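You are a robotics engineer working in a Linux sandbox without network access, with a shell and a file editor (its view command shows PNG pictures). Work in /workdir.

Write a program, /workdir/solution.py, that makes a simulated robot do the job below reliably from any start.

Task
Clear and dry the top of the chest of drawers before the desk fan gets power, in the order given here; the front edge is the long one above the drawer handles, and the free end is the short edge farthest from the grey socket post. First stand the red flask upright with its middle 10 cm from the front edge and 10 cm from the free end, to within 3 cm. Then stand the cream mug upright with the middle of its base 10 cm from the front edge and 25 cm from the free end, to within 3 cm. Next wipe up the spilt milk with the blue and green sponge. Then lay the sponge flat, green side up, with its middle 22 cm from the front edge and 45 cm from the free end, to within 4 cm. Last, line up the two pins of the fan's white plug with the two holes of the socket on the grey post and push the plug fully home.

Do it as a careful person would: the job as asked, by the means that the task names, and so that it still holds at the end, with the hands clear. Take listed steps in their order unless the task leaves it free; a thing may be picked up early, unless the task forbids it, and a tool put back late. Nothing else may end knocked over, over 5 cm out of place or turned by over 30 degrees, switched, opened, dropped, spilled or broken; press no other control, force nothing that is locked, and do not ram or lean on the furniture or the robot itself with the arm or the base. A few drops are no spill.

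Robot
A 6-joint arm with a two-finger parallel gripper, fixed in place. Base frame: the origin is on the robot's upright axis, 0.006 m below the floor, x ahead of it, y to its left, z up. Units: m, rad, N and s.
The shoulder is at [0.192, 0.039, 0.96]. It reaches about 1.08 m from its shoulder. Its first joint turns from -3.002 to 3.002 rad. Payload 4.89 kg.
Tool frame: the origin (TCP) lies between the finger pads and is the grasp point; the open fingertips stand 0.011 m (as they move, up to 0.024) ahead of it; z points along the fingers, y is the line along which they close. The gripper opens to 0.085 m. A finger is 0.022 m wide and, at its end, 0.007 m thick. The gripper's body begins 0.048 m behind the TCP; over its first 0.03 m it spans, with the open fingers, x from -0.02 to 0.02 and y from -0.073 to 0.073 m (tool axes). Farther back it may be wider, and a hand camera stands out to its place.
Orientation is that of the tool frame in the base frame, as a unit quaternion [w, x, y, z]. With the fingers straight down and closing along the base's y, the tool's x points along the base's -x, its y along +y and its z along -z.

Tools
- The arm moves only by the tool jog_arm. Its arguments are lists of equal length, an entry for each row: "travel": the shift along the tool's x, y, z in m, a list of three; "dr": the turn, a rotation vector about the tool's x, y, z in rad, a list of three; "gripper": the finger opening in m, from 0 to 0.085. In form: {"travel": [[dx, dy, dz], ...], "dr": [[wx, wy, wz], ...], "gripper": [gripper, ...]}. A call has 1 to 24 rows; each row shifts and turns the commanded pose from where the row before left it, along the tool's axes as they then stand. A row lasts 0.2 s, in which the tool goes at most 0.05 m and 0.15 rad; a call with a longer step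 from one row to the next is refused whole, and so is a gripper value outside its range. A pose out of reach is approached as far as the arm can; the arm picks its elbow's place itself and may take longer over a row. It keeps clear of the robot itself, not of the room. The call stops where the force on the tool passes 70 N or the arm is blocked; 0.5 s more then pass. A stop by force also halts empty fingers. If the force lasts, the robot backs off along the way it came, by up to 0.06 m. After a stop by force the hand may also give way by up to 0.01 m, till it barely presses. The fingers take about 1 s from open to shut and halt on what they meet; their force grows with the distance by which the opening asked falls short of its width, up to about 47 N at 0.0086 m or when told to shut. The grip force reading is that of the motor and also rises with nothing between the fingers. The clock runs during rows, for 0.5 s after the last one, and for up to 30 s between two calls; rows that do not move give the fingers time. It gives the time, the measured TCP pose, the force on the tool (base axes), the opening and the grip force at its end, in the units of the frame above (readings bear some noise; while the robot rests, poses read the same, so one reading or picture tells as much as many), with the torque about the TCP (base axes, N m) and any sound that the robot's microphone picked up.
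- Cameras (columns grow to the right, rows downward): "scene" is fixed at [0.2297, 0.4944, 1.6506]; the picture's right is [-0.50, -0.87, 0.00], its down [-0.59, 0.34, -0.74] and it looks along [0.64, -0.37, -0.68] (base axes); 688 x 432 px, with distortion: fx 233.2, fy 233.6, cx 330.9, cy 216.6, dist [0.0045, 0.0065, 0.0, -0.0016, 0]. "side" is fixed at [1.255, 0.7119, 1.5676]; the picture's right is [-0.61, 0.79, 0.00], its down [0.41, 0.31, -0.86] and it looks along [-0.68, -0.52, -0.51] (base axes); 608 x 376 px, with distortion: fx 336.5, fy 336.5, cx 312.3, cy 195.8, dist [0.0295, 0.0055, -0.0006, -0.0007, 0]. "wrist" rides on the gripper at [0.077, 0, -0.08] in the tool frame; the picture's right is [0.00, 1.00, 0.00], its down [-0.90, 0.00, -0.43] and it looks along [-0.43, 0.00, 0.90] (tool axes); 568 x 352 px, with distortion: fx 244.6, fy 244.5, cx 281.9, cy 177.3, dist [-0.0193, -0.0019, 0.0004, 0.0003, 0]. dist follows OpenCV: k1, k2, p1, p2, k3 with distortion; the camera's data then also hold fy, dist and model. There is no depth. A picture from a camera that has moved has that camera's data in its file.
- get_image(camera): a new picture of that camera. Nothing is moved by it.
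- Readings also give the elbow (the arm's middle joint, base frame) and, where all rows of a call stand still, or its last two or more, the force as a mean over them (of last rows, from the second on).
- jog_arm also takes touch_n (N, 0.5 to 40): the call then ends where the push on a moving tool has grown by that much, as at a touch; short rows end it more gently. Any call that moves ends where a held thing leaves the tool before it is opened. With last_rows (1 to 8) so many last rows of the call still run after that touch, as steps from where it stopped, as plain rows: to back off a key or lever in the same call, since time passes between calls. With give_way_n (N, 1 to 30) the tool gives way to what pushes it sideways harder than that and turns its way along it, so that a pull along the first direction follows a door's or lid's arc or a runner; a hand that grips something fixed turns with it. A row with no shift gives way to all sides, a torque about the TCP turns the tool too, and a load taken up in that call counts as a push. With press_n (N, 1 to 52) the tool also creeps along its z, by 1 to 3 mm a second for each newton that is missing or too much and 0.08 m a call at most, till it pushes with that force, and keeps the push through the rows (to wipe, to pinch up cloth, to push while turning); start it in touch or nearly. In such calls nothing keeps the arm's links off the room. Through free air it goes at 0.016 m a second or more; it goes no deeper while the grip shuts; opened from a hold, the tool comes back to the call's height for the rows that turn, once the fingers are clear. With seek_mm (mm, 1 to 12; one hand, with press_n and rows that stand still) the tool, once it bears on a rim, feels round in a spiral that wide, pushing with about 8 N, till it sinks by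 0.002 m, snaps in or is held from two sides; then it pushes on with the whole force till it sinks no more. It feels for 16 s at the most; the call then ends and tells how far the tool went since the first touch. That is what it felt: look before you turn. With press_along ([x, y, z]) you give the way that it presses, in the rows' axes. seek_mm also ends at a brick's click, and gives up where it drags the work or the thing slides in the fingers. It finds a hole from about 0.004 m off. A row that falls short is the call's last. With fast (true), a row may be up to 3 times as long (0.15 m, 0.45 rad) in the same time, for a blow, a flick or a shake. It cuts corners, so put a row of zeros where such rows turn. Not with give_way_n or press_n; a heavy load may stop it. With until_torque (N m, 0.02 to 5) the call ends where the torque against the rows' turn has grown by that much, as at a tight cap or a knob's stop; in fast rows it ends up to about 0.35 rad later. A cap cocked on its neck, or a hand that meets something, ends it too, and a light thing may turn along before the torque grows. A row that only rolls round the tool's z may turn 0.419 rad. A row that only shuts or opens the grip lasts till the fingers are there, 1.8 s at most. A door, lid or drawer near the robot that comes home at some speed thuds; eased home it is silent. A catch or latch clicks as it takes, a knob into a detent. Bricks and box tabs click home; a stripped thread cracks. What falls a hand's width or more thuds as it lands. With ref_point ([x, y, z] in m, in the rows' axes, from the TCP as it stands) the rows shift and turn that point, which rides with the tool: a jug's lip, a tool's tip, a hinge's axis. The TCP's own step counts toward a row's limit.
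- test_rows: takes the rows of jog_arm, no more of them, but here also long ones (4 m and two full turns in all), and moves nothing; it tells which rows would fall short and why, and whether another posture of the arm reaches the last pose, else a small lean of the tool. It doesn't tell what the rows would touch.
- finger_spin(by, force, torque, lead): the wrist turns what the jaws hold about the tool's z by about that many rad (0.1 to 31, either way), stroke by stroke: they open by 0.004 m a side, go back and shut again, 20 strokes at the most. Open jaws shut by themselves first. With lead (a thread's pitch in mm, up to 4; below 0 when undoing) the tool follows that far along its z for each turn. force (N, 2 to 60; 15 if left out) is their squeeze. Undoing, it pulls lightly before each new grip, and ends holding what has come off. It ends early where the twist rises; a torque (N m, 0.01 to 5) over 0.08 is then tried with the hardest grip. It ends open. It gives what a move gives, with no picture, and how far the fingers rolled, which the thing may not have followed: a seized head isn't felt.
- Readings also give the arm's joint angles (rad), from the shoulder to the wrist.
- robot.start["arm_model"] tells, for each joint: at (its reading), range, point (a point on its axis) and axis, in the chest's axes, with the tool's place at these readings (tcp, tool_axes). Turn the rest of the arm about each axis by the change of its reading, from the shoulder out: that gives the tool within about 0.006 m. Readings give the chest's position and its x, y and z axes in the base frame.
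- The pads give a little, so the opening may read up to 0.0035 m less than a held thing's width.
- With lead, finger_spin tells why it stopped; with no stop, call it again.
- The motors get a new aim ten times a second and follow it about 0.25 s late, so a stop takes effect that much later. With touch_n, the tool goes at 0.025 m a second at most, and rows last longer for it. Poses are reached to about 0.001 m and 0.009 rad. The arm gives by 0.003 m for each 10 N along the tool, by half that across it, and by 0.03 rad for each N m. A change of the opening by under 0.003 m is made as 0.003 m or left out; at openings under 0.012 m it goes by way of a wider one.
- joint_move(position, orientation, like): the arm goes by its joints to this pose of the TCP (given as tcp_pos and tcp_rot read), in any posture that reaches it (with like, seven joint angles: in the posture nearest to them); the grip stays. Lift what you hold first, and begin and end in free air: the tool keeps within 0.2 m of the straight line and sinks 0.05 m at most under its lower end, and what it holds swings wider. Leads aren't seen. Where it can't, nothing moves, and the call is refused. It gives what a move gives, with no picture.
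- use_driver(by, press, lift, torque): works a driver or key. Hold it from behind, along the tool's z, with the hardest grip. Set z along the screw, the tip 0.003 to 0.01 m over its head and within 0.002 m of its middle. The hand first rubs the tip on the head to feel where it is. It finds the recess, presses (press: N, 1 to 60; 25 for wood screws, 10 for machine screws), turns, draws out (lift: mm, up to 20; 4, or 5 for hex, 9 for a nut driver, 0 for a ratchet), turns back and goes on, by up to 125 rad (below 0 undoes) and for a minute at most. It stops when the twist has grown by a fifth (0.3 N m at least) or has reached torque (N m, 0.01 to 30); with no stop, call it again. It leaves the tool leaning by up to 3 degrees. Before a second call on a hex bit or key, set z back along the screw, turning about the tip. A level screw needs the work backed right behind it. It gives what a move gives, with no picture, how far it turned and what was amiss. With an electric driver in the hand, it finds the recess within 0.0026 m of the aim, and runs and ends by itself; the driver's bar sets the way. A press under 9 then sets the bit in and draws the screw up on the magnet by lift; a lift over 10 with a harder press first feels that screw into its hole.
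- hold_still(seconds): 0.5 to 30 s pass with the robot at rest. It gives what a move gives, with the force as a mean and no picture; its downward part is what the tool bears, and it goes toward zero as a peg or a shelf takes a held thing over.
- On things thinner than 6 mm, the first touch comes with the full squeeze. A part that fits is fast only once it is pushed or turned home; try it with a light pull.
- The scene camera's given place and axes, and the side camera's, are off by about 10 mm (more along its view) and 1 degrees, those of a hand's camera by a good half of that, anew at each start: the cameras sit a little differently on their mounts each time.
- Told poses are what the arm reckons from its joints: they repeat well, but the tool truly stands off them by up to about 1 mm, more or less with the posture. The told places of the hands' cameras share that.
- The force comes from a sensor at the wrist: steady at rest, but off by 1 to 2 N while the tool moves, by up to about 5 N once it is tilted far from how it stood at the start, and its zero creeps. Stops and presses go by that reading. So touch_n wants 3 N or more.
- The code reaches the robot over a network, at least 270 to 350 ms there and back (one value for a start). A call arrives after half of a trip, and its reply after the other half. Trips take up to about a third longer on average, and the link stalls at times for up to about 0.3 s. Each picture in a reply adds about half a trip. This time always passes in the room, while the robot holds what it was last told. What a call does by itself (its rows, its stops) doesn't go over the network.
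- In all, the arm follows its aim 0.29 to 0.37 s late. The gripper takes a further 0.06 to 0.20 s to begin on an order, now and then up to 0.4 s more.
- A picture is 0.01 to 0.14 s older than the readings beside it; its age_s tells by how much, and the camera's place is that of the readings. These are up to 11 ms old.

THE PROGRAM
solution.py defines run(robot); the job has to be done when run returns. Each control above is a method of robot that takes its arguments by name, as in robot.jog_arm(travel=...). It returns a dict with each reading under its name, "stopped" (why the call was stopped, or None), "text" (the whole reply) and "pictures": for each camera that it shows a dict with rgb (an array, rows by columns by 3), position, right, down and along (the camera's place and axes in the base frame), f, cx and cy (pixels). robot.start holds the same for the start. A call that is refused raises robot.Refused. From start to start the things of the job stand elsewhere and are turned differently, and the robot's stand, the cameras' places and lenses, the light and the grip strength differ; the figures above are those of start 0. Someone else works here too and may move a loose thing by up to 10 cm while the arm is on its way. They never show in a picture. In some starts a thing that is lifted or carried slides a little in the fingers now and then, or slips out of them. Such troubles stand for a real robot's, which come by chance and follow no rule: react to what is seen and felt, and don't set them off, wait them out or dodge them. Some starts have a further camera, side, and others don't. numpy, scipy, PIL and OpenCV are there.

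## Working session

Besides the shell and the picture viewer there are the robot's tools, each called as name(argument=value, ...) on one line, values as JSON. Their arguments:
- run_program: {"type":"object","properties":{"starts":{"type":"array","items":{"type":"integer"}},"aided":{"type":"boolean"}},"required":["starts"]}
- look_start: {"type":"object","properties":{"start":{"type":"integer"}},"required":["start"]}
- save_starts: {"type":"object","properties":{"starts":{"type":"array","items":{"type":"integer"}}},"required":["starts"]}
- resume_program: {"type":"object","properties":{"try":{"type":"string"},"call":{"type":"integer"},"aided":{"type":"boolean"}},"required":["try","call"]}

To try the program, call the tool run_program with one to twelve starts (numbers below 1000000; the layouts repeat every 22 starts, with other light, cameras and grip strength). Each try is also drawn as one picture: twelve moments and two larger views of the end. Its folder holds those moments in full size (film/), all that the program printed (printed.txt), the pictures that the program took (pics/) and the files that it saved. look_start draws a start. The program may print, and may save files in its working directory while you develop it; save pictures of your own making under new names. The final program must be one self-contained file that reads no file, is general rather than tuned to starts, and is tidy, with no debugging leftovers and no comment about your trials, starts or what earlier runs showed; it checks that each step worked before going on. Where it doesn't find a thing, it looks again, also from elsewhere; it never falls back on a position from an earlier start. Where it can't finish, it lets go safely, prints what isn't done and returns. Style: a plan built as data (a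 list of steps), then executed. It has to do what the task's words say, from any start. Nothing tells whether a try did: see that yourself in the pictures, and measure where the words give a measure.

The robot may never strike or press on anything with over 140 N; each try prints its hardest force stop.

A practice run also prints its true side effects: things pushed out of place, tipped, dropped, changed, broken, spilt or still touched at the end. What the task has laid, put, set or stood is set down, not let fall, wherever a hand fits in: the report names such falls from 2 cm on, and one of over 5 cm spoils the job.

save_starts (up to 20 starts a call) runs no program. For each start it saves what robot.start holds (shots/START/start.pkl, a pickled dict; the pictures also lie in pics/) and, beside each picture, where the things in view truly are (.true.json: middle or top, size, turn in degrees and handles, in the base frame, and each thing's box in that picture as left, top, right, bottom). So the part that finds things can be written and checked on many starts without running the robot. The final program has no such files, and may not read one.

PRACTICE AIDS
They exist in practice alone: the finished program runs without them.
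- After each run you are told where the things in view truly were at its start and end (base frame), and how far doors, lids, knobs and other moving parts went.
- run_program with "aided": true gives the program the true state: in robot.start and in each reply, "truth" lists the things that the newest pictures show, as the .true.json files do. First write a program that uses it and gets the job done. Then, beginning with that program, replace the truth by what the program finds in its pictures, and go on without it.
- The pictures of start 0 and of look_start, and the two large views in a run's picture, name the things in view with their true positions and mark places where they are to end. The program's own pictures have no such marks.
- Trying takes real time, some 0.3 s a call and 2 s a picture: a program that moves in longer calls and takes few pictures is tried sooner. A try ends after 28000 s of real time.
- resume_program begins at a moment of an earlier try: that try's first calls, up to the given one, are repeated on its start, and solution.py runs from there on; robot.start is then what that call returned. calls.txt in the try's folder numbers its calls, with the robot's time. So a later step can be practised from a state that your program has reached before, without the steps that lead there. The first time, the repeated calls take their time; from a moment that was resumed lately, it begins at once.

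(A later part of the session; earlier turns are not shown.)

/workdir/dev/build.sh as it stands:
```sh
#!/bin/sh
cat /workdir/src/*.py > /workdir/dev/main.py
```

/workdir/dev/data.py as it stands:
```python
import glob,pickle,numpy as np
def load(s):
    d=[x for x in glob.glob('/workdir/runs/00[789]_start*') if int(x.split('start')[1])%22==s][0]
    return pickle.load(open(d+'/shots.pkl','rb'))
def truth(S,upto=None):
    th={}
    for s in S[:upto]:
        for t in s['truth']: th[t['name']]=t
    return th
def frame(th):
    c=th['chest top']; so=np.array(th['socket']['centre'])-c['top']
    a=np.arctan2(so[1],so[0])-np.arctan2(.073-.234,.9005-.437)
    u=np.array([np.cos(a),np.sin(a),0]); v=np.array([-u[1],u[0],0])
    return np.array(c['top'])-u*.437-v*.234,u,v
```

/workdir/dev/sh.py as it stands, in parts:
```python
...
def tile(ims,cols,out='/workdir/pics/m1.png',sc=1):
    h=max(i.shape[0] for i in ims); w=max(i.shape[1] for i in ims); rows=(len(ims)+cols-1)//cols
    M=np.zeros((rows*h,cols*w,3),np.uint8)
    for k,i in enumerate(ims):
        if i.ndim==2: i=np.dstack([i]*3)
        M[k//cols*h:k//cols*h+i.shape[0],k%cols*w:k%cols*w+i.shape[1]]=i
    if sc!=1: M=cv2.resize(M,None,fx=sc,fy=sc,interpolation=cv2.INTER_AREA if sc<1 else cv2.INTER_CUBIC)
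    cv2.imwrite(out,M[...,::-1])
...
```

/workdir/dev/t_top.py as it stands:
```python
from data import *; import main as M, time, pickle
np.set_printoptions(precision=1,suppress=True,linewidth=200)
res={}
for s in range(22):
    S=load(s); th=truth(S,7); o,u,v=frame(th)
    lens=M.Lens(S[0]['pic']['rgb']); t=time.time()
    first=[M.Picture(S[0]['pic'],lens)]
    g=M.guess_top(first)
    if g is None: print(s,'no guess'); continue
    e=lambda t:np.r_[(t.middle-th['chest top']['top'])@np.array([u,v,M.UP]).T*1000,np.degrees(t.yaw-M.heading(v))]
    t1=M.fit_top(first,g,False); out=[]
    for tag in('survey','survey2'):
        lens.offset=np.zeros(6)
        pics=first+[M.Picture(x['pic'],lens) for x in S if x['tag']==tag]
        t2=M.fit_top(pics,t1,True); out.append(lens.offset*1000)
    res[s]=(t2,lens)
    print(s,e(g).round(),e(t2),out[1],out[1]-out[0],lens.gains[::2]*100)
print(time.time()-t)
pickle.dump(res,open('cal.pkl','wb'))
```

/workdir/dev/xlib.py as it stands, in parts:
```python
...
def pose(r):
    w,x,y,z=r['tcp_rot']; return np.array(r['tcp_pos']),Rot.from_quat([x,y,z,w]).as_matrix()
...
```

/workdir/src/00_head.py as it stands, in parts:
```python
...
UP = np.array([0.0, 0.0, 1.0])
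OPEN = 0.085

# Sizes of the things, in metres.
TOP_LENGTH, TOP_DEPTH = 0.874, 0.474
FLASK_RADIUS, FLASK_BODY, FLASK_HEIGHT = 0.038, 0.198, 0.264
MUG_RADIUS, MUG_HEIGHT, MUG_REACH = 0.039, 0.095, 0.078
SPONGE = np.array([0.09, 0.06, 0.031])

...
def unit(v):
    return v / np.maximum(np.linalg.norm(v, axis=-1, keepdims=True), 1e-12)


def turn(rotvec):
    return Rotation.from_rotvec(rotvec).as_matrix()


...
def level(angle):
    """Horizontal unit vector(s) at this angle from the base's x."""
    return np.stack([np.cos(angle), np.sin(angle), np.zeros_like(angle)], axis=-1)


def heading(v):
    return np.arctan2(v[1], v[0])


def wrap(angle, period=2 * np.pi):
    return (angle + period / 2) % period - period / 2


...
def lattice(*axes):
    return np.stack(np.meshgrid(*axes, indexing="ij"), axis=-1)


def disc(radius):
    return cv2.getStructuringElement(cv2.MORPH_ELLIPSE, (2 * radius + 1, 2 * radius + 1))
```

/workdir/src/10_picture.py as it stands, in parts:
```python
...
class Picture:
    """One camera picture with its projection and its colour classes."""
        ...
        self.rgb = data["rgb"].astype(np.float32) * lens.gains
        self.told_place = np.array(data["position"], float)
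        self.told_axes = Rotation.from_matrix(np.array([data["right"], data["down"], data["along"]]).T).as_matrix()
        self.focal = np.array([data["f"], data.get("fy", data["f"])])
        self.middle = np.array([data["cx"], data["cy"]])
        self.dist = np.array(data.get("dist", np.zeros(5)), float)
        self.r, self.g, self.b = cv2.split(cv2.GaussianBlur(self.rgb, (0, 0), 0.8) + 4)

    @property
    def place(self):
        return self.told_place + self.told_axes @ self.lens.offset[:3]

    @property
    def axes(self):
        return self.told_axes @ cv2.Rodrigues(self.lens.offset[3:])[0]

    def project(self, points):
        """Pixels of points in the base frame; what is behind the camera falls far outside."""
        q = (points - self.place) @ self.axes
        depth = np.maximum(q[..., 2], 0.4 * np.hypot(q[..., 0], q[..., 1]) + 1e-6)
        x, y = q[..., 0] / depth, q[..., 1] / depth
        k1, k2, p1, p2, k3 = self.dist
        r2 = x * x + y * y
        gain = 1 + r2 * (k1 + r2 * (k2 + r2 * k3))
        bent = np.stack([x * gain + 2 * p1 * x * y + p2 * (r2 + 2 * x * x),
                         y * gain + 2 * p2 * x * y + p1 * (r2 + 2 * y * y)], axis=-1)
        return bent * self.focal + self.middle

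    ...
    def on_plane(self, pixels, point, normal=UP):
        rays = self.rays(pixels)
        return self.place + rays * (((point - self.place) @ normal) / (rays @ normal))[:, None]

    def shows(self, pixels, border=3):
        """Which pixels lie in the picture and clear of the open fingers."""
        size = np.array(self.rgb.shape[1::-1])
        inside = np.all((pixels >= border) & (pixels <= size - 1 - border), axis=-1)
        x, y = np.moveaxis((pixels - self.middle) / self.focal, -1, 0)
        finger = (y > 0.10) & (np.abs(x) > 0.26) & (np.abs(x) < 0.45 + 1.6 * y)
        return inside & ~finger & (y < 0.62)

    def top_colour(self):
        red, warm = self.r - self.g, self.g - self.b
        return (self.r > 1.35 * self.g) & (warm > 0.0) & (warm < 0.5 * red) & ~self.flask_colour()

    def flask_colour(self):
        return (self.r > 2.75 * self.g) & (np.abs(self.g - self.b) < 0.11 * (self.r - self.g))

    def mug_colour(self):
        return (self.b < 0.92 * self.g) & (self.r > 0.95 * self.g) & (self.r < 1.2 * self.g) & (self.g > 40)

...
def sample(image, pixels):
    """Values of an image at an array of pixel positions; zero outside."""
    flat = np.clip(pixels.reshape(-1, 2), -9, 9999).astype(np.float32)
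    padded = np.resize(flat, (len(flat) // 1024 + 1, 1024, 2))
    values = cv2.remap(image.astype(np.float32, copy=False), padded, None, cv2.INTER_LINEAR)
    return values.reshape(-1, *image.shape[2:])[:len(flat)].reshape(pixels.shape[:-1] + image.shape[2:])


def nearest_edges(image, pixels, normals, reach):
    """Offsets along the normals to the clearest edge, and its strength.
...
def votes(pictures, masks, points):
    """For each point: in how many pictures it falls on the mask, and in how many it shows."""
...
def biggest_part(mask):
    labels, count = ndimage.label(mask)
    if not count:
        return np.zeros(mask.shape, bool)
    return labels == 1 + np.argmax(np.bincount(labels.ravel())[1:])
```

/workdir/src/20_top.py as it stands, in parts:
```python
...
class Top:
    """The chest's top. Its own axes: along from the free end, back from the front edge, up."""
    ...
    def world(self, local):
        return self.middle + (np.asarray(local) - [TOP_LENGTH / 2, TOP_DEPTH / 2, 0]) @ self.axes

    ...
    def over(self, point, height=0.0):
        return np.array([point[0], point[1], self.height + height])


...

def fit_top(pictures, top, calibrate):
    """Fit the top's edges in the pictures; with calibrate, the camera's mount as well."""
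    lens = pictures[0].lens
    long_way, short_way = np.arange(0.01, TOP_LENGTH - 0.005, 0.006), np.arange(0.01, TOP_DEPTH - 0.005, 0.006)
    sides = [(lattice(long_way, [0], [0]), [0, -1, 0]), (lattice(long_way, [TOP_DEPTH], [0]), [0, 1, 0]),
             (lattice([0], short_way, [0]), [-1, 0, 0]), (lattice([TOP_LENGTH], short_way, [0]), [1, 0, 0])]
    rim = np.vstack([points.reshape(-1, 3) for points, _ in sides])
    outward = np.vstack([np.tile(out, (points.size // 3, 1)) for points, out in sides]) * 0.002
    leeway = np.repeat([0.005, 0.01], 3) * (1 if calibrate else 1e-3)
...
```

View /workdir/pics/m1.png

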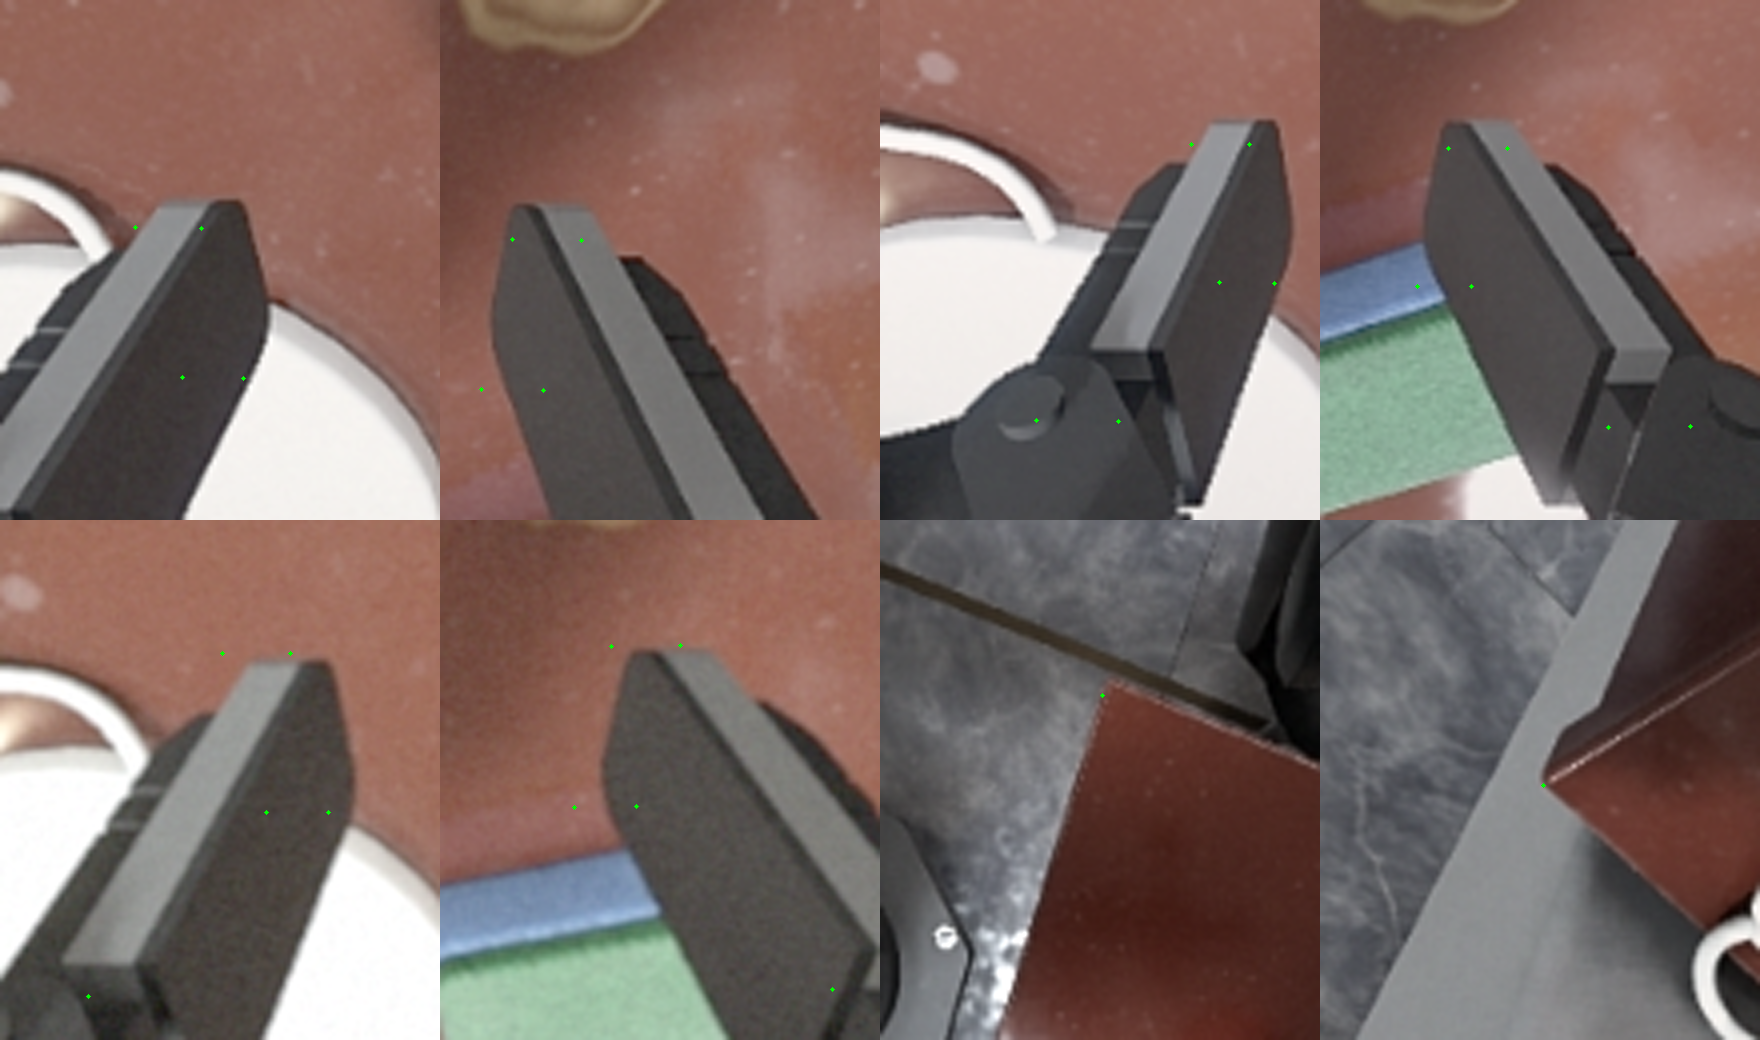

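```bash
cd /workdir; python3 - <<'E'
import re
s=open('src/20_top.py').read()
i=s.index('def fit_top')
s=s[:i]+'''def straight_edges(edges, step):
    """Points along straight edges (from, to, across), with the edge's direction and the way across it."""
    rows = []
    for first, last, across in np.array(edges, float):
        count = int(np.linalg.norm(last - first) / step)
        rows += [(first + (last - first) * k / count, unit(last - first), across) for k in range(2, count - 1)]
    return np.moveaxis(np.array(rows), 1, 0)


def pixel_normals(picture, points, tangents, across):
    pixels = picture.project(points)
    normals = unit(picture.project(points + 0.001 * tangents) - pixels) @ [[0, 1], [-1, 0]]
    side = np.sum(normals * (picture.project(points + 0.001 * across) - pixels), axis=1)
    return pixels, normals * np.sign(side)[:, None]


def finger_edges(picture):
    """The outline of the open fingertips, in the base frame, for a picture of the hand camera."""
    edges = []
    for side in (-1, 1):
        y, tip = side * FY, FT
        edges += [([0.011, y + side * 0.007, tip], [0.011, y, tip], [0, 0, -1]),
                  ([0.011, y, tip], [-FX, y, tip], [0, side, 0]),
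                  ([-FX, y, tip], [-FX, y, -0.02], [0, side, 0])]
    points, tangents, across = straight_edges(edges, 0.0007)
    place, axes = picture.tool
    return place + points @ axes.T, tangents @ axes.T, across @ axes.T


def guess_mount(pictures):
    """Rough shift of the hand camera on its mount, from where the dark fingers show."""
    picture = pictures[0]
    shade = cv2.GaussianBlur(np.mean([np.minimum(p.r, 130) for p in pictures], axis=0), (0, 0), 1.5)
    points, tangents, across = finger_edges(picture)
    _, normals = pixel_normals(picture, points, tangents, across)
    shifts = lattice(*[np.arange(-0.021, 0.022, 0.0015)] * 3).reshape(-1, 3)
    picture.lens.offset = np.zeros(6)
    pixels = picture.project(points[::2] - (shifts @ picture.axes.T)[:, None])
    contrast = sample(shade, pixels - 2.5 * normals[::2]) - sample(shade, pixels + 2.5 * normals[::2])
    picture.lens.offset[:3] = shifts[np.argmax(contrast.sum(axis=1))]


def fit_top(pictures, top, calibrate):
    """Fit the top's edges in the pictures; with calibrate, the fingertips and the camera's mount as well."""
    lens, long, deep = pictures[0].lens, TOP_LENGTH, TOP_DEPTH
    rim, tangents, outward = straight_edges(
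        [([0, 0, 0], [long, 0, 0], [0, -1, 0]), ([0, deep, 0], [long, deep, 0], [0, 1, 0]),
         ([0, 0, 0], [0, deep, 0], [-1, 0, 0]), ([long, 0, 0], [long, deep, 0], [1, 0, 0])], 0.006)
    fingers = [finger_edges(p) for p in pictures]
    leeway = np.repeat([0.005, 0.01], 3) * (1 if calibrate else 1e-3)

    def apply(x):
        lens.offset = x[4:].copy()
        return Top(x[:3].copy(), x[3], top.post_side)

    def misfit(x):
        points = apply(x).world(rim)
        gaps = [np.sum((p.project(np.vstack([points, tips[0]])[kept]) - found) * normals, axis=1)
                for p, tips, (kept, found, normals) in zip(pictures, fingers, edges)]
        return np.concatenate(gaps + [np.tile(x[4:] / leeway / 10, 100)])

    state = np.r_[top.middle, top.yaw, lens.offset]
    for reach in (16, 9, 4, 2):
        edges = []
        for p, tips in zip(pictures, fingers):
            sides = top.world(rim), tangents @ top.axes, outward @ top.axes
            pixels, normals = pixel_normals(p, *map(np.vstack, zip(sides, tips)))
            offsets, strength = nearest_edges(p.rgb[..., 0] - p.rgb[..., 2], pixels, normals, reach)
            found = pixels + offsets[:, None] * normals
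            usable = np.where(np.arange(len(found)) < len(rim), p.shows(found), calibrate)
            kept = usable & (strength > 4) & (sample(p.top_colour(), found - 4 * normals) > 0.5)
            edges.append((kept, found[kept], normals[kept]))
        fit = least_squares(misfit, state, loss="cauchy", f_scale=max(0.6, reach / 5), x_scale=0.01)
        state = fit.x
        top = apply(state)
    top.fun = fit.fun[:-600]
    return top if np.sum(np.abs(fit.fun[:-600]) < 1.5) > 40 * len(pictures) else None


FY, FT, FX = 0.0426, 0.011, 0.011
'''
open('src/20_top.py','w').write(s)
s=open('src/10_picture.py').read()
s=s.replace('''    def project(self''','''    @property
    def tool(self):
        """Pose of the tool when the hand camera took this picture."""
        axes = self.told_axes @ CAMERA_AXES.T
        return self.told_place - axes @ CAMERA_PLACE, axes

    def project(self''',1)
open('src/10_picture.py','w').write(s)
s=open('src/00_head.py').read()
s=s.replace('''OPEN = 0.085
''','''OPEN = 0.085

# The hand camera in the tool frame: its place, its tilt toward the fingers, its axes (right, down, along).
CAMERA_PLACE = np.array([0.077, 0.0, -0.08])
CAMERA_TILT = 0.445
CAMERA_AXES = Rotation.from_euler("zy", [np.pi / 2, -CAMERA_TILT]).as_matrix()
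''')
open('src/00_head.py','w').write(s)
E
dev/build.sh; cd dev; python3 - <<'E'
import pickle,numpy as np; from xlib import pose
from data import *; import main as M
a=[]
for s in range(40):
    d=pickle.load(open(f'../shots/{s}/start.pkl','rb')); p,R=pose(d); c=d['pictures']['wrist']; a.append(np.r_[R.T@(c['position']-p),R.T@c['along'],R.T@c['right'],c['f']])
print(np.mean(a,0),np.std(a,0),M.CAMERA_AXES.T)
cal=pickle.load(open('cal.pkl','rb')); D={}
for s in (0,1,4,5,6,9,12,14,17):
    S=load(s); lens=cal[s][1]; D[s]=([M.Picture(x['pic'],lens) for x in S if x['tag'] in('survey2','plug','milk')],truth(S,7))
for L,Dp in ((.874,.474),(.88,.474),(.874,.48),(.88,.48),(.88,.486),(.874,.486)):
    M.TOP_LENGTH,M.TOP_DEPTH=L,Dp; out=[]
    for s,(pics,th) in D.items():
        o,u,v=frame(th); M.guess_mount(pics[:6]); t=M.fit_top(pics,cal[s][0],True)
        out.append(np.r_[(t.middle-th['chest top']['top'])@np.array([u,v,M.UP]).T*1000,pics[0].lens.offset*1000,np.median(abs(t.fun)),(abs(t.fun)<.5).sum()])
    print(L,Dp,np.mean(out,0).round(2),np.std(out,0).round(1)[:9])
E
```

```text
[  0.0769  -0.0008  -0.0799  -0.4304   0.0003   0.9026  -0.0001   1.      -0.0003 244.6   ] [0.0002 0.0001 0.0002 0.0011 0.001  0.0005 0.0008 0.     0.001  0.    ] [[ 0.      1.      0.    ]
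 [-0.9026  0.     -0.4305]
 [-0.4305  0.      0.9026]]
0.874 0.474 [   4.33   -1.55    0.16   -0.52   -0.97   -1.78    0.72   -0.04    0.88    0.3  1321.11] [0.6 0.5 0.6 4.3 3.7 7.9 6.4 8.  6.3]
0.88 0.474 [   1.01   -1.46    0.49   -0.53   -1.     -1.76    0.34    0.05    0.86    0.3  1386.44] [0.4 0.5 0.6 4.3 3.7 7.9 6.4 7.9 6.3]
0.874 0.48 [   5.93    0.3    -2.94   -0.73   -1.43   -2.18    1.      0.82    0.78    0.3  1308.56] [0.5 0.5 0.7 4.2 3.8 7.7 6.2 8.  6.4]
0.88 0.48 [   2.43    0.73   -1.85   -0.6    -1.37   -2.07    0.28   -0.      0.9     0.32 1301.78] [0.7 0.6 0.9 4.3 3.8 7.8 6.5 7.9 6.3]
0.88 0.486 [   2.      4.25   -0.69   -0.45   -1.24   -1.92   -0.16   -0.82    1.13    0.33 1242.33] [0.7 0.6 1.1 4.3 3.7 7.8 6.5 8.  6.2]
0.874 0.486 [   5.77    3.51   -2.44   -0.66   -1.56   -2.18    0.41    0.45    1.2     0.32 1217.33] [0.8 0.6 1.2 4.3 3.7 7.6 6.7 7.9 6.7]
```

```bash
cd /workdir; sed -i 's/TOP_LENGTH, TOP_DEPTH = 0.874, 0.474/TOP_LENGTH, TOP_DEPTH = 0.881, 0.475/; s/CAMERA_PLACE = np.array(\[0.077, 0.0, -0.08\])/CAMERA_PLACE = np.array([0.0769, -0.0008, -0.0799])/' src/00_head.py
python3 - <<'E'
s=open('src/20_top.py').read()
s=s.replace("FY, FT, FX = 0.0426, 0.011, 0.011\n","").replace("side * FY, FT","side * OPEN / 2, 0.011").replace("-FX","-0.011").replace("    top.fun = fit.fun[:-600]\n","")
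open('src/20_top.py','w').write(s)
E
cat > src/30_things.py <<'E'
# ---------------------------------------------------------------- flask, mug and sponge

def lathe(profile, count=36):
    """Points on a round body, from its (radius, height) profile."""
    ring = level(np.arange(count) * 2 * np.pi / count)
    return np.vstack([ring * radius + UP * height for radius, height in profile])


def outline(picture, points, spacing=2.0):
    """Points of a convex body on its outline in a picture, their pixels and the outward normals there."""
    pixels = picture.project(points)
    hull = cv2.convexHull(pixels.astype(np.float32), returnPoints=False)[:, 0]
    hull = np.append(hull, hull[0])
    sides = np.diff(pixels[hull], axis=0)
    run = np.r_[0, np.cumsum(np.linalg.norm(sides, axis=1))]
    at = np.linspace(0, run[-1], int(np.clip(run[-1] / spacing, 16, 240)), endpoint=False)
    normals = unit(sides)[np.searchsorted(run, at, side="right") - 1] @ [[0, -1], [1, 0]]
    rim = np.column_stack([np.interp(at, run, c) for c in points[hull].T])
    return rim, picture.project(rim), normals


def fit_outline(pictures, body, place, axes, freedom, reaches, find_edges):
    """Move a convex body till its outline lies on edges of the pictures.

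    freedom has a column (shift, turn) for each way it may move, as long as that move is likely.
    Gives the pose and the share of the outline that has found an edge.
    """
    for reach in reaches:
        slopes, gaps, count = [], [], 0
        for picture in pictures:
            rim, pixels, normals = outline(picture, place + body @ axes.T)
            offsets, shown, clear = find_edges(picture, pixels, normals, reach)
            moves = freedom[:3].T[:, None] + np.cross(freedom[3:].T[:, None], rim - place)
            slope = np.sum((picture.project(rim + 0.01 * moves) - pixels) * normals, axis=2).T / 0.01
            slopes.append(slope[shown & clear])
            gaps.append(offsets[shown & clear])
            count += shown.sum()
        slopes, gaps = np.vstack(slopes), np.concatenate(gaps)
        step = np.zeros(freedom.shape[1])
        for scale in np.geomspace(reach, max(0.5, reach / 5), 5):
            weighted = slopes.T / (1 + ((gaps - slopes @ step) / scale) ** 2)
            step = np.linalg.solve(weighted @ slopes + 4 * np.eye(len(step)), weighted @ gaps)
        place, axes = place + freedom[:3] @ step, turn(freedom[3:] @ step) @ axes
    return place, axes, np.sum(np.abs(gaps - slopes @ step) < 1.2) / max(count, 1)


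def colour_edges(picture, pixels, normals, reach):
    offsets, strength = nearest_edges(np.sqrt(picture.rgb + 8), pixels, normals, reach)
    return offsets, picture.shows(pixels), strength > 0.3


def find_upright(pictures, top, parts, profile):
    """Foot of a standing round thing. parts: (points inside it, a mask for each picture, least share on it)."""
    spots = top.world(lattice(np.arange(0, TOP_LENGTH, 0.008), np.arange(0, TOP_DEPTH, 0.008), [0])).reshape(-1, 3)
    for _ in range(2):
        shares = []
        for points, masks, _ in parts:
            hits, seen = votes(pictures, masks, spots[:, None] + points)
            shares.append(hits.sum(axis=1) / (seen.sum(axis=1) + 0.15 * len(points) * len(pictures)))
        best = np.argmax(np.sum(shares, axis=0))
        foot = spots[best]
        spots = foot + lattice(*[np.arange(-5, 6) * 0.002] * 2, [0]).reshape(-1, 3)
    if any(share[best] < part[2] for share, part in zip(shares, parts)):
        return None
    foot, _, fitting = fit_outline(pictures, lathe(profile), foot, np.eye(3), np.eye(6)[:, :2] * 0.01,
                                   (10, 6, 3, 2), colour_edges)
    find_upright.debug = [s[best] for s in shares], fitting
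    return foot if fitting > 0.4 else None


def find_flask(pictures, top):
    red = [p.flask_colour() for p in pictures]
    black = [(p.r < 1.3 * p.g) & (p.g < 120) for p in pictures]
    body = lathe([(0.031, z) for z in (0.01, 0.07, 0.13, 0.19)], 6)
    parts = [(body, red, 0.1), (body, [r | k for r, k in zip(red, black)], 0.5),
             (lathe([(0.031, 0.21), (0.028, 0.255)], 6), black, 0.5)]
    return find_upright(pictures, top, parts, FLASK_PROFILE)


def find_mug(pictures, top):
    body = lathe([(0.033, z) for z in (0.012, 0.05, 0.09)], 8)
    return find_upright(pictures, top, [(body, [p.mug_colour() for p in pictures], 0.45)], MUG_PROFILE)


def find_handle(pictures, foot):
    """The direction in which the mug's handle stands out."""
    angles = np.radians(np.arange(0, 360, 5))
    bow = np.array([(0.06, 0.078), (0.07, 0.068), (0.073, 0.055), (0.068, 0.04)])
    points = foot + level(angles)[:, None] * bow[:, :1] + UP * bow[:, 1:]
    masks = []
    for p in pictures:
        mask = p.mug_colour().astype(np.float32) - p.top_colour()
        cup = p.project(foot + lathe([(MUG_RADIUS + 0.002, 0), (MUG_RADIUS + 0.002, MUG_HEIGHT)]))
        masks.append(cv2.fillConvexPoly(mask, cv2.convexHull(cup.astype(np.int32)), 0))
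    score = votes(pictures, masks, points)[0].sum(axis=1)
    return angles[np.argmax(ndimage.gaussian_filter1d(score, 1, mode="wrap"))]


def find_sponge(pictures, top):
    """Middle and long direction of the sponge, where it lies flat with its green side up."""
    best = 0.03, None
    for p in pictures:
        green = biggest_part(cv2.morphologyEx(p.green().astype(np.uint8), cv2.MORPH_OPEN, disc(1)))
        if green.sum() < 100:
            continue
        face = p.on_plane(np.argwhere(green)[:, ::-1], top.middle + UP * (SPONGE[2] - 0.003))
        corners = cv2.boxPoints(cv2.minAreaRect(face[:, :2].astype(np.float32) * 1000)) / 1000
        short, long = sorted([corners[1] - corners[0], corners[2] - corners[1]], key=np.linalg.norm)
        misfit = abs(np.linalg.norm(long) - SPONGE[0]) + abs(np.linalg.norm(short) - SPONGE[1])
        if misfit < best[0]:
            best = misfit, (top.over(corners.mean(axis=0)), float(heading(long)))
    return best[1]


E
python3 - <<'E'
s=open('/workdir/src/00_head.py').read()
s=s.replace("SPONGE = ","FLASK_PROFILE = [(0.034, 0.0), (0.0375, 0.006), (0.0375, 0.19), (0.0365, 0.22), (0.035, 0.255), (0.03, 0.264)]\nMUG_PROFILE = [(0.034, 0.0), (0.039, 0.008), (0.039, MUG_HEIGHT)]\nSPONGE = ")
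open('/workdir/src/00_head.py','w').write(s)
E
dev/build.sh; cd dev; sed -i "s/t2=M.fit_top(pics,t1,True)/M.guess_mount(pics); t2=M.fit_top(pics,t1,True)/; s/print(s,e(g).round(),e(t2),out\[1\],out\[1\]-out\[0\],lens.gains\[::2\]\*100)/E.append(np.r_[e(t2),out[1]-out[0]]); print(s,'bad',e(g),E[-1]) if abs(E[-1]).max()>3 else 0/; s/^res={}/res={};E=[]/; s/^print(time.time()-t)/print(np.median(E,0),np.std(E,0))/; s/first=\[M.Picture(S\[0\]\['pic'\],lens)\]/first=[M.Picture(S[k]['pic'],lens) for k in ((0,) if s!=19 else (0,4))]/" t_top.py; python3 t_top.py
cat > t_things.py <<'E'
from data import *; import main as M, time
np.set_printoptions(precision=2,suppress=True,linewidth=200)
cal=pickle.load(open('cal.pkl','rb')); out={}
for s in range(22):
    if s==19: continue
    S=load(s); top,lens=cal[s]; pic=lambda x:M.Picture(x['pic'],lens)
    for n,f in(('vacuum flask',M.find_flask),('mug',M.find_mug),('sponge',M.find_sponge)):
        near=[i for i,x in enumerate(S) if x['tag']==n]
        for name,idx in [('survey',[1,2,4,5]),('one',[4])]+[('near%d'%min(k,2),[i]) for k,i in enumerate(near)]:
            m=truth(S,idx[-1]+1)[n]; y=np.radians(m.get('yaw',0)); c=np.array(m['centre'])-M.level(y)*(.019 if n=='mug' else 0)
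            pics=[pic(S[i]) for i in idx]; r=f(pics,top)
            if r is None: print(s,n,name,'none'); continue
            if n=='sponge':
                k=np.array(m['corners'])[:,:2]; e=max(k[1]-k[0],k[2]-k[1],key=np.linalg.norm); ex=[np.degrees(M.wrap(r[1]-M.heading(e),np.pi))]; r=r[0]
            else:
                ex=[*M.find_upright.debug[0],M.find_upright.debug[1]]
                if n=='mug': ex.append(np.degrees(M.wrap(M.find_handle(pics,r)-y)))
            out.setdefault((n,name),[]).append(np.r_[((r-c)@top.axes.T)[:2]*1000,ex])
for k,a in out.items(): print(*k,np.min(a,0),np.median(a,0),np.max(a,0))
E
python3 t_things.py
```

```text
[ 0.2 -0.9 -0.2  0.1  0.   0.1  0.1  0.1 -0.   0.1] [0.8 0.7 0.8 0.1 0.2 0.5 0.4 0.6 0.4 0.5]
1 vacuum flask near2 none
2 vacuum flask near2 none
2 vacuum flask near2 none
3 vacuum flask near0 none
3 vacuum flask near1 none
3 vacuum flask near2 none
10 vacuum flask near0 none
11 vacuum flask near0 none
11 vacuum flask near1 none
13 sponge one none
14 vacuum flask one none
14 vacuum flask near0 none
14 vacuum flask near1 none
15 vacuum flask near2 none
16 vacuum flask near2 none
17 vacuum flask near0 none
vacuum flask survey [-1.13 -1.25  0.35  0.68  0.65  0.72] [0.42 0.48 0.52 0.75 0.79 0.84] [1.61 2.01 0.62 0.79 0.83 0.89]
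vacuum flask one [-1.86 -0.12  0.43  0.76  0.53  0.73] [-0.57  1.49  0.58  0.85  0.87  0.89] [1.31 4.71 0.68 0.87 0.87 0.96]
vacuum flask near0 [-1.4  -0.99  0.11  0.68  0.8   0.81] [-0.53  1.1   0.18  0.76  0.87  0.9 ] [0.46 1.58 0.25 0.8  0.87 0.96]
vacuum flask near1 [-1.14 -1.53  0.14  0.69  0.81  0.74] [-0.38  0.45  0.22  0.8   0.87  0.86] [0.51 1.48 0.36 0.87 0.87 0.99]
vacuum flask near2 [-1.13 -1.13  0.1   0.67  0.81  0.83] [-0.47  0.63  0.16  0.76  0.87  0.93] [0.21 1.97 0.28 0.83 0.87 0.98]
mug survey [ -1.08  -2.     0.57   0.62 -12.  ] [ 0.58 -0.4   0.77  0.86 -1.  ] [1.41 1.31 0.83 0.92 2.  ]
mug one [-0.91 -1.37  0.65  0.74 -7.  ] [ 0.81 -0.2   0.8   0.9  -3.  ] [1.84 1.26 0.86 0.96 1.  ]
mug near0 [-1.02 -1.96  0.77  0.57 -2.  ] [-0.07 -0.11  0.86  0.71  0.  ] [1.05 1.1  0.87 0.83 2.  ]
mug near1 [-0.91 -2.15  0.81  0.56 -2.  ] [-0.08 -0.25  0.87  0.71  0.  ] [1.56 0.99 0.87 0.78 2.  ]
mug near2 [-0.44 -1.28  0.76  0.62 -2.  ] [ 0.08 -0.39  0.87  0.73 -1.  ] [1.31 0.87 0.87 0.86 2.  ]
sponge survey [-3.   -1.48 -1.95] [-0.03  0.52  0.16] [1.31 3.17 1.07]
sponge one [-2.23 -0.97 -1.95] [ 0.3   0.89 -0.04] [1.31 2.8  2.39]
sponge near0 [-1.12 -1.1  -0.89] [-0.01  0.44  0.04] [1.21 1.5  0.7 ]
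```

```bash
cd /workdir && ls && ls src dev runs | head -100 && cat dev/build.sh && cat src/00_head.py src/10_picture.py
```

```text
dev
pics
runs
shots
solution.py
src
start0
dev:
__pycache__
build.sh
cal.pkl
col.py
data.py
geo.py
log.txt
main.py
mont.py
sh.py
summ.py
summ2.py
t_things.py
t_top.py
xlib.py

runs:
003_start0
003_start3
003_start6
004_start0
005_start0
006_start12
007_start1
007_start10
007_start22
008_start11
008_start12
008_start2
008_start3
008_start4
008_start5
008_start6
008_start7
008_start8
008_start9
009_start13
009_start14
009_start15
009_start16
009_start17
009_start18
009_start19
009_start20
009_start21

src:
00_head.py
10_picture.py
20_top.py
30_things.py
#!/bin/sh
cat /workdir/src/*.py > /workdir/dev/main.py
"""Clear and dry the top of a chest of drawers, then plug in the desk fan."""
import itertools
from dataclasses import dataclass

import cv2
import numpy as np
from scipy import ndimage
from scipy.optimize import least_squares
from scipy.spatial import cKDTree
from scipy.spatial.transform import Rotation

UP = np.array([0.0, 0.0, 1.0])
OPEN = 0.085

# The hand camera in the tool frame: its place, its tilt toward the fingers, its axes (right, down, along).
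CAMERA_PLACE = np.array([0.0769, -0.0008, -0.0799])
CAMERA_TILT = 0.445
CAMERA_AXES = Rotation.from_euler("zy", [np.pi / 2, -CAMERA_TILT]).as_matrix()

# Sizes of the things, in metres.
TOP_LENGTH, TOP_DEPTH = 0.881, 0.475
FLASK_RADIUS, FLASK_BODY, FLASK_HEIGHT = 0.038, 0.198, 0.264
MUG_RADIUS, MUG_HEIGHT, MUG_REACH = 0.039, 0.095, 0.078
FLASK_PROFILE = [(0.034, 0.0), (0.0375, 0.006), (0.0375, 0.19), (0.0365, 0.22), (0.035, 0.255), (0.03, 0.264)]
MUG_PROFILE = [(0.034, 0.0), (0.039, 0.008), (0.039, MUG_HEIGHT)]
SPONGE = np.array([0.09, 0.06, 0.031])


class Setback(Exception):
    """A step did not work out this time."""


# ---------------------------------------------------------------- geometry

def unit(v):
    return v / np.maximum(np.linalg.norm(v, axis=-1, keepdims=True), 1e-12)


def turn(rotvec):
    return Rotation.from_rotvec(rotvec).as_matrix()


def turn_between(a, b):
    """Rotation vector, in the axes of a, that leads from orientation a to b."""
    return Rotation.from_matrix(a.T @ b).as_rotvec()


def level(angle):
    """Horizontal unit vector(s) at this angle from the base's x."""
    return np.stack([np.cos(angle), np.sin(angle), np.zeros_like(angle)], axis=-1)


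def heading(v):
    return np.arctan2(v[1], v[0])


def wrap(angle, period=2 * np.pi):
    return (angle + period / 2) % period - period / 2


def hand_down(yaw, lean=0.0):
    """Tool pointing down, its camera facing along yaw; lean swings the fingers that way."""
    return turn(UP * yaw) @ np.diag([-1.0, 1.0, -1.0]) @ turn([0.0, -lean, 0.0])


def lattice(*axes):
    return np.stack(np.meshgrid(*axes, indexing="ij"), axis=-1)


def disc(radius):
    return cv2.getStructuringElement(cv2.MORPH_ELLIPSE, (2 * radius + 1, 2 * radius + 1))


# ---------------------------------------------------------------- pictures

class Lens:
    """What is learnt about a camera: how it sits on its mount and its colour cast."""

    def __init__(self, rgb):
        self.offset = np.zeros(6)
        colours = cv2.blur(rgb.astype(np.float32), (5, 5)).reshape(-1, 3)
        low, high = colours.min(axis=1), colours.max(axis=1)
        pale = colours[(high < 1.25 * low) & (low > 130) & (high < 245)]
        self.gains = np.median(pale[:, 1:2] / pale, axis=0) if len(pale) > 200 else np.ones(3, np.float32)


class Picture:
    """One camera picture with its projection and its colour classes."""

    def __init__(self, data, lens):
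        self.lens = lens
        self.rgb = data["rgb"].astype(np.float32) * lens.gains
        self.told_place = np.array(data["position"], float)
        self.told_axes = Rotation.from_matrix(np.array([data["right"], data["down"], data["along"]]).T).as_matrix()
        self.focal = np.array([data["f"], data.get("fy", data["f"])])
        self.middle = np.array([data["cx"], data["cy"]])
        self.dist = np.array(data.get("dist", np.zeros(5)), float)
        self.r, self.g, self.b = cv2.split(cv2.GaussianBlur(self.rgb, (0, 0), 0.8) + 4)

    @property
    def place(self):
        return self.told_place + self.told_axes @ self.lens.offset[:3]

    @property
    def axes(self):
        return self.told_axes @ cv2.Rodrigues(self.lens.offset[3:])[0]

    @property
    def tool(self):
        """Pose of the tool when the hand camera took this picture."""
        axes = self.told_axes @ CAMERA_AXES.T
        return self.told_place - axes @ CAMERA_PLACE, axes

    def project(self, points):
        """Pixels of points in the base frame; what is behind the camera falls far outside."""
        q = (points - self.place) @ self.axes
        depth = np.maximum(q[..., 2], 0.4 * np.hypot(q[..., 0], q[..., 1]) + 1e-6)
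        x, y = q[..., 0] / depth, q[..., 1] / depth
        k1, k2, p1, p2, k3 = self.dist
        r2 = x * x + y * y
        gain = 1 + r2 * (k1 + r2 * (k2 + r2 * k3))
        bent = np.stack([x * gain + 2 * p1 * x * y + p2 * (r2 + 2 * x * x),
                         y * gain + 2 * p2 * x * y + p1 * (r2 + 2 * y * y)], axis=-1)
        return bent * self.focal + self.middle

    def rays(self, pixels):
        bent = ((np.asarray(pixels, float) - self.middle) / self.focal).reshape(-1, 1, 2)
        flat = cv2.undistortPoints(bent, np.eye(3), self.dist).reshape(-1, 2)
        return unit(np.column_stack([flat, np.ones(len(flat))]) @ self.axes.T)

    def on_plane(self, pixels, point, normal=UP):
        rays = self.rays(pixels)
        return self.place + rays * (((point - self.place) @ normal) / (rays @ normal))[:, None]

    def shows(self, pixels, border=3):
        """Which pixels lie in the picture and clear of the open fingers."""
        size = np.array(self.rgb.shape[1::-1])
        inside = np.all((pixels >= border) & (pixels <= size - 1 - border), axis=-1)
        x, y = np.moveaxis((pixels - self.middle) / self.focal, -1, 0)
        finger = (y > 0.10) & (np.abs(x) > 0.26) & (np.abs(x) < 0.45 + 1.6 * y)
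        return inside & ~finger & (y < 0.62)

    def top_colour(self):
        red, warm = self.r - self.g, self.g - self.b
        return (self.r > 1.35 * self.g) & (warm > 0.0) & (warm < 0.5 * red) & ~self.flask_colour()

    def flask_colour(self):
        return (self.r > 2.75 * self.g) & (np.abs(self.g - self.b) < 0.11 * (self.r - self.g))

    def mug_colour(self):
        return (self.b < 0.92 * self.g) & (self.r > 0.95 * self.g) & (self.r < 1.2 * self.g) & (self.g > 40)

    def green(self):
        return (self.g > 1.25 * self.r) & (self.g > 1.12 * self.b) & (self.g > 20)

    def blue(self):
        return (self.b > 1.5 * self.r) & (self.b > 1.15 * self.g) & (self.b > 20)


def sample(image, pixels):
    """Values of an image at an array of pixel positions; zero outside."""
    flat = np.clip(pixels.reshape(-1, 2), -9, 9999).astype(np.float32)
    padded = np.resize(flat, (len(flat) // 1024 + 1, 1024, 2))
    values = cv2.remap(image.astype(np.float32, copy=False), padded, None, cv2.INTER_LINEAR)
    return values.reshape(-1, *image.shape[2:])[:len(flat)].reshape(pixels.shape[:-1] + image.shape[2:])


def nearest_edges(image, pixels, normals, reach):
    """Offsets along the normals to the clearest edge, and its strength.

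    A one-channel image has to fall along the normal; a colour image may change in any way.
    """
    steps = np.arange(-reach - 1.5, reach + 1.6, 0.5)
    line = pixels[:, None] + steps[:, None] * normals[:, None]
    aside = (normals @ [[0, 1], [-1, 0]])[:, None]
    profile = sum(sample(image, line + k * aside) for k in (-1, 0, 1)) / 3
    slope = 2 * ndimage.gaussian_filter1d(profile, 1.4, axis=1, order=1, mode="nearest")
    slope = np.linalg.norm(slope, axis=2) if image.ndim == 3 else -slope
    before, here, after = slope[:, :-2], slope[:, 1:-1], slope[:, 2:]
    peaks = np.where((here >= before) & (here > after), np.maximum(here, 0), 0)
    best = np.argmax(peaks * np.exp(-(steps[1:-1] / (reach + 1)) ** 2), axis=1)
    at = np.arange(len(best)), best
    shift = 0.25 * (after[at] - before[at]) / np.maximum(2 * here[at] - before[at] - after[at], 1e-6)
    return steps[best + 1] + np.clip(shift, -0.5, 0.5), peaks[at]


def votes(pictures, masks, points):
    """For each point: in how many pictures it falls on the mask, and in how many it shows."""
    hits, seen = 0, 0
    for picture, mask in zip(pictures, masks):
        pixels = picture.project(points)
        shown = picture.shows(pixels)
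        hits, seen = hits + sample(mask, pixels) * shown, seen + shown.astype(int)
    return hits, seen


def biggest_part(mask):
    labels, count = ndimage.label(mask)
    if not count:
        return np.zeros(mask.shape, bool)
    return labels == 1 + np.argmax(np.bincount(labels.ravel())[1:])
```

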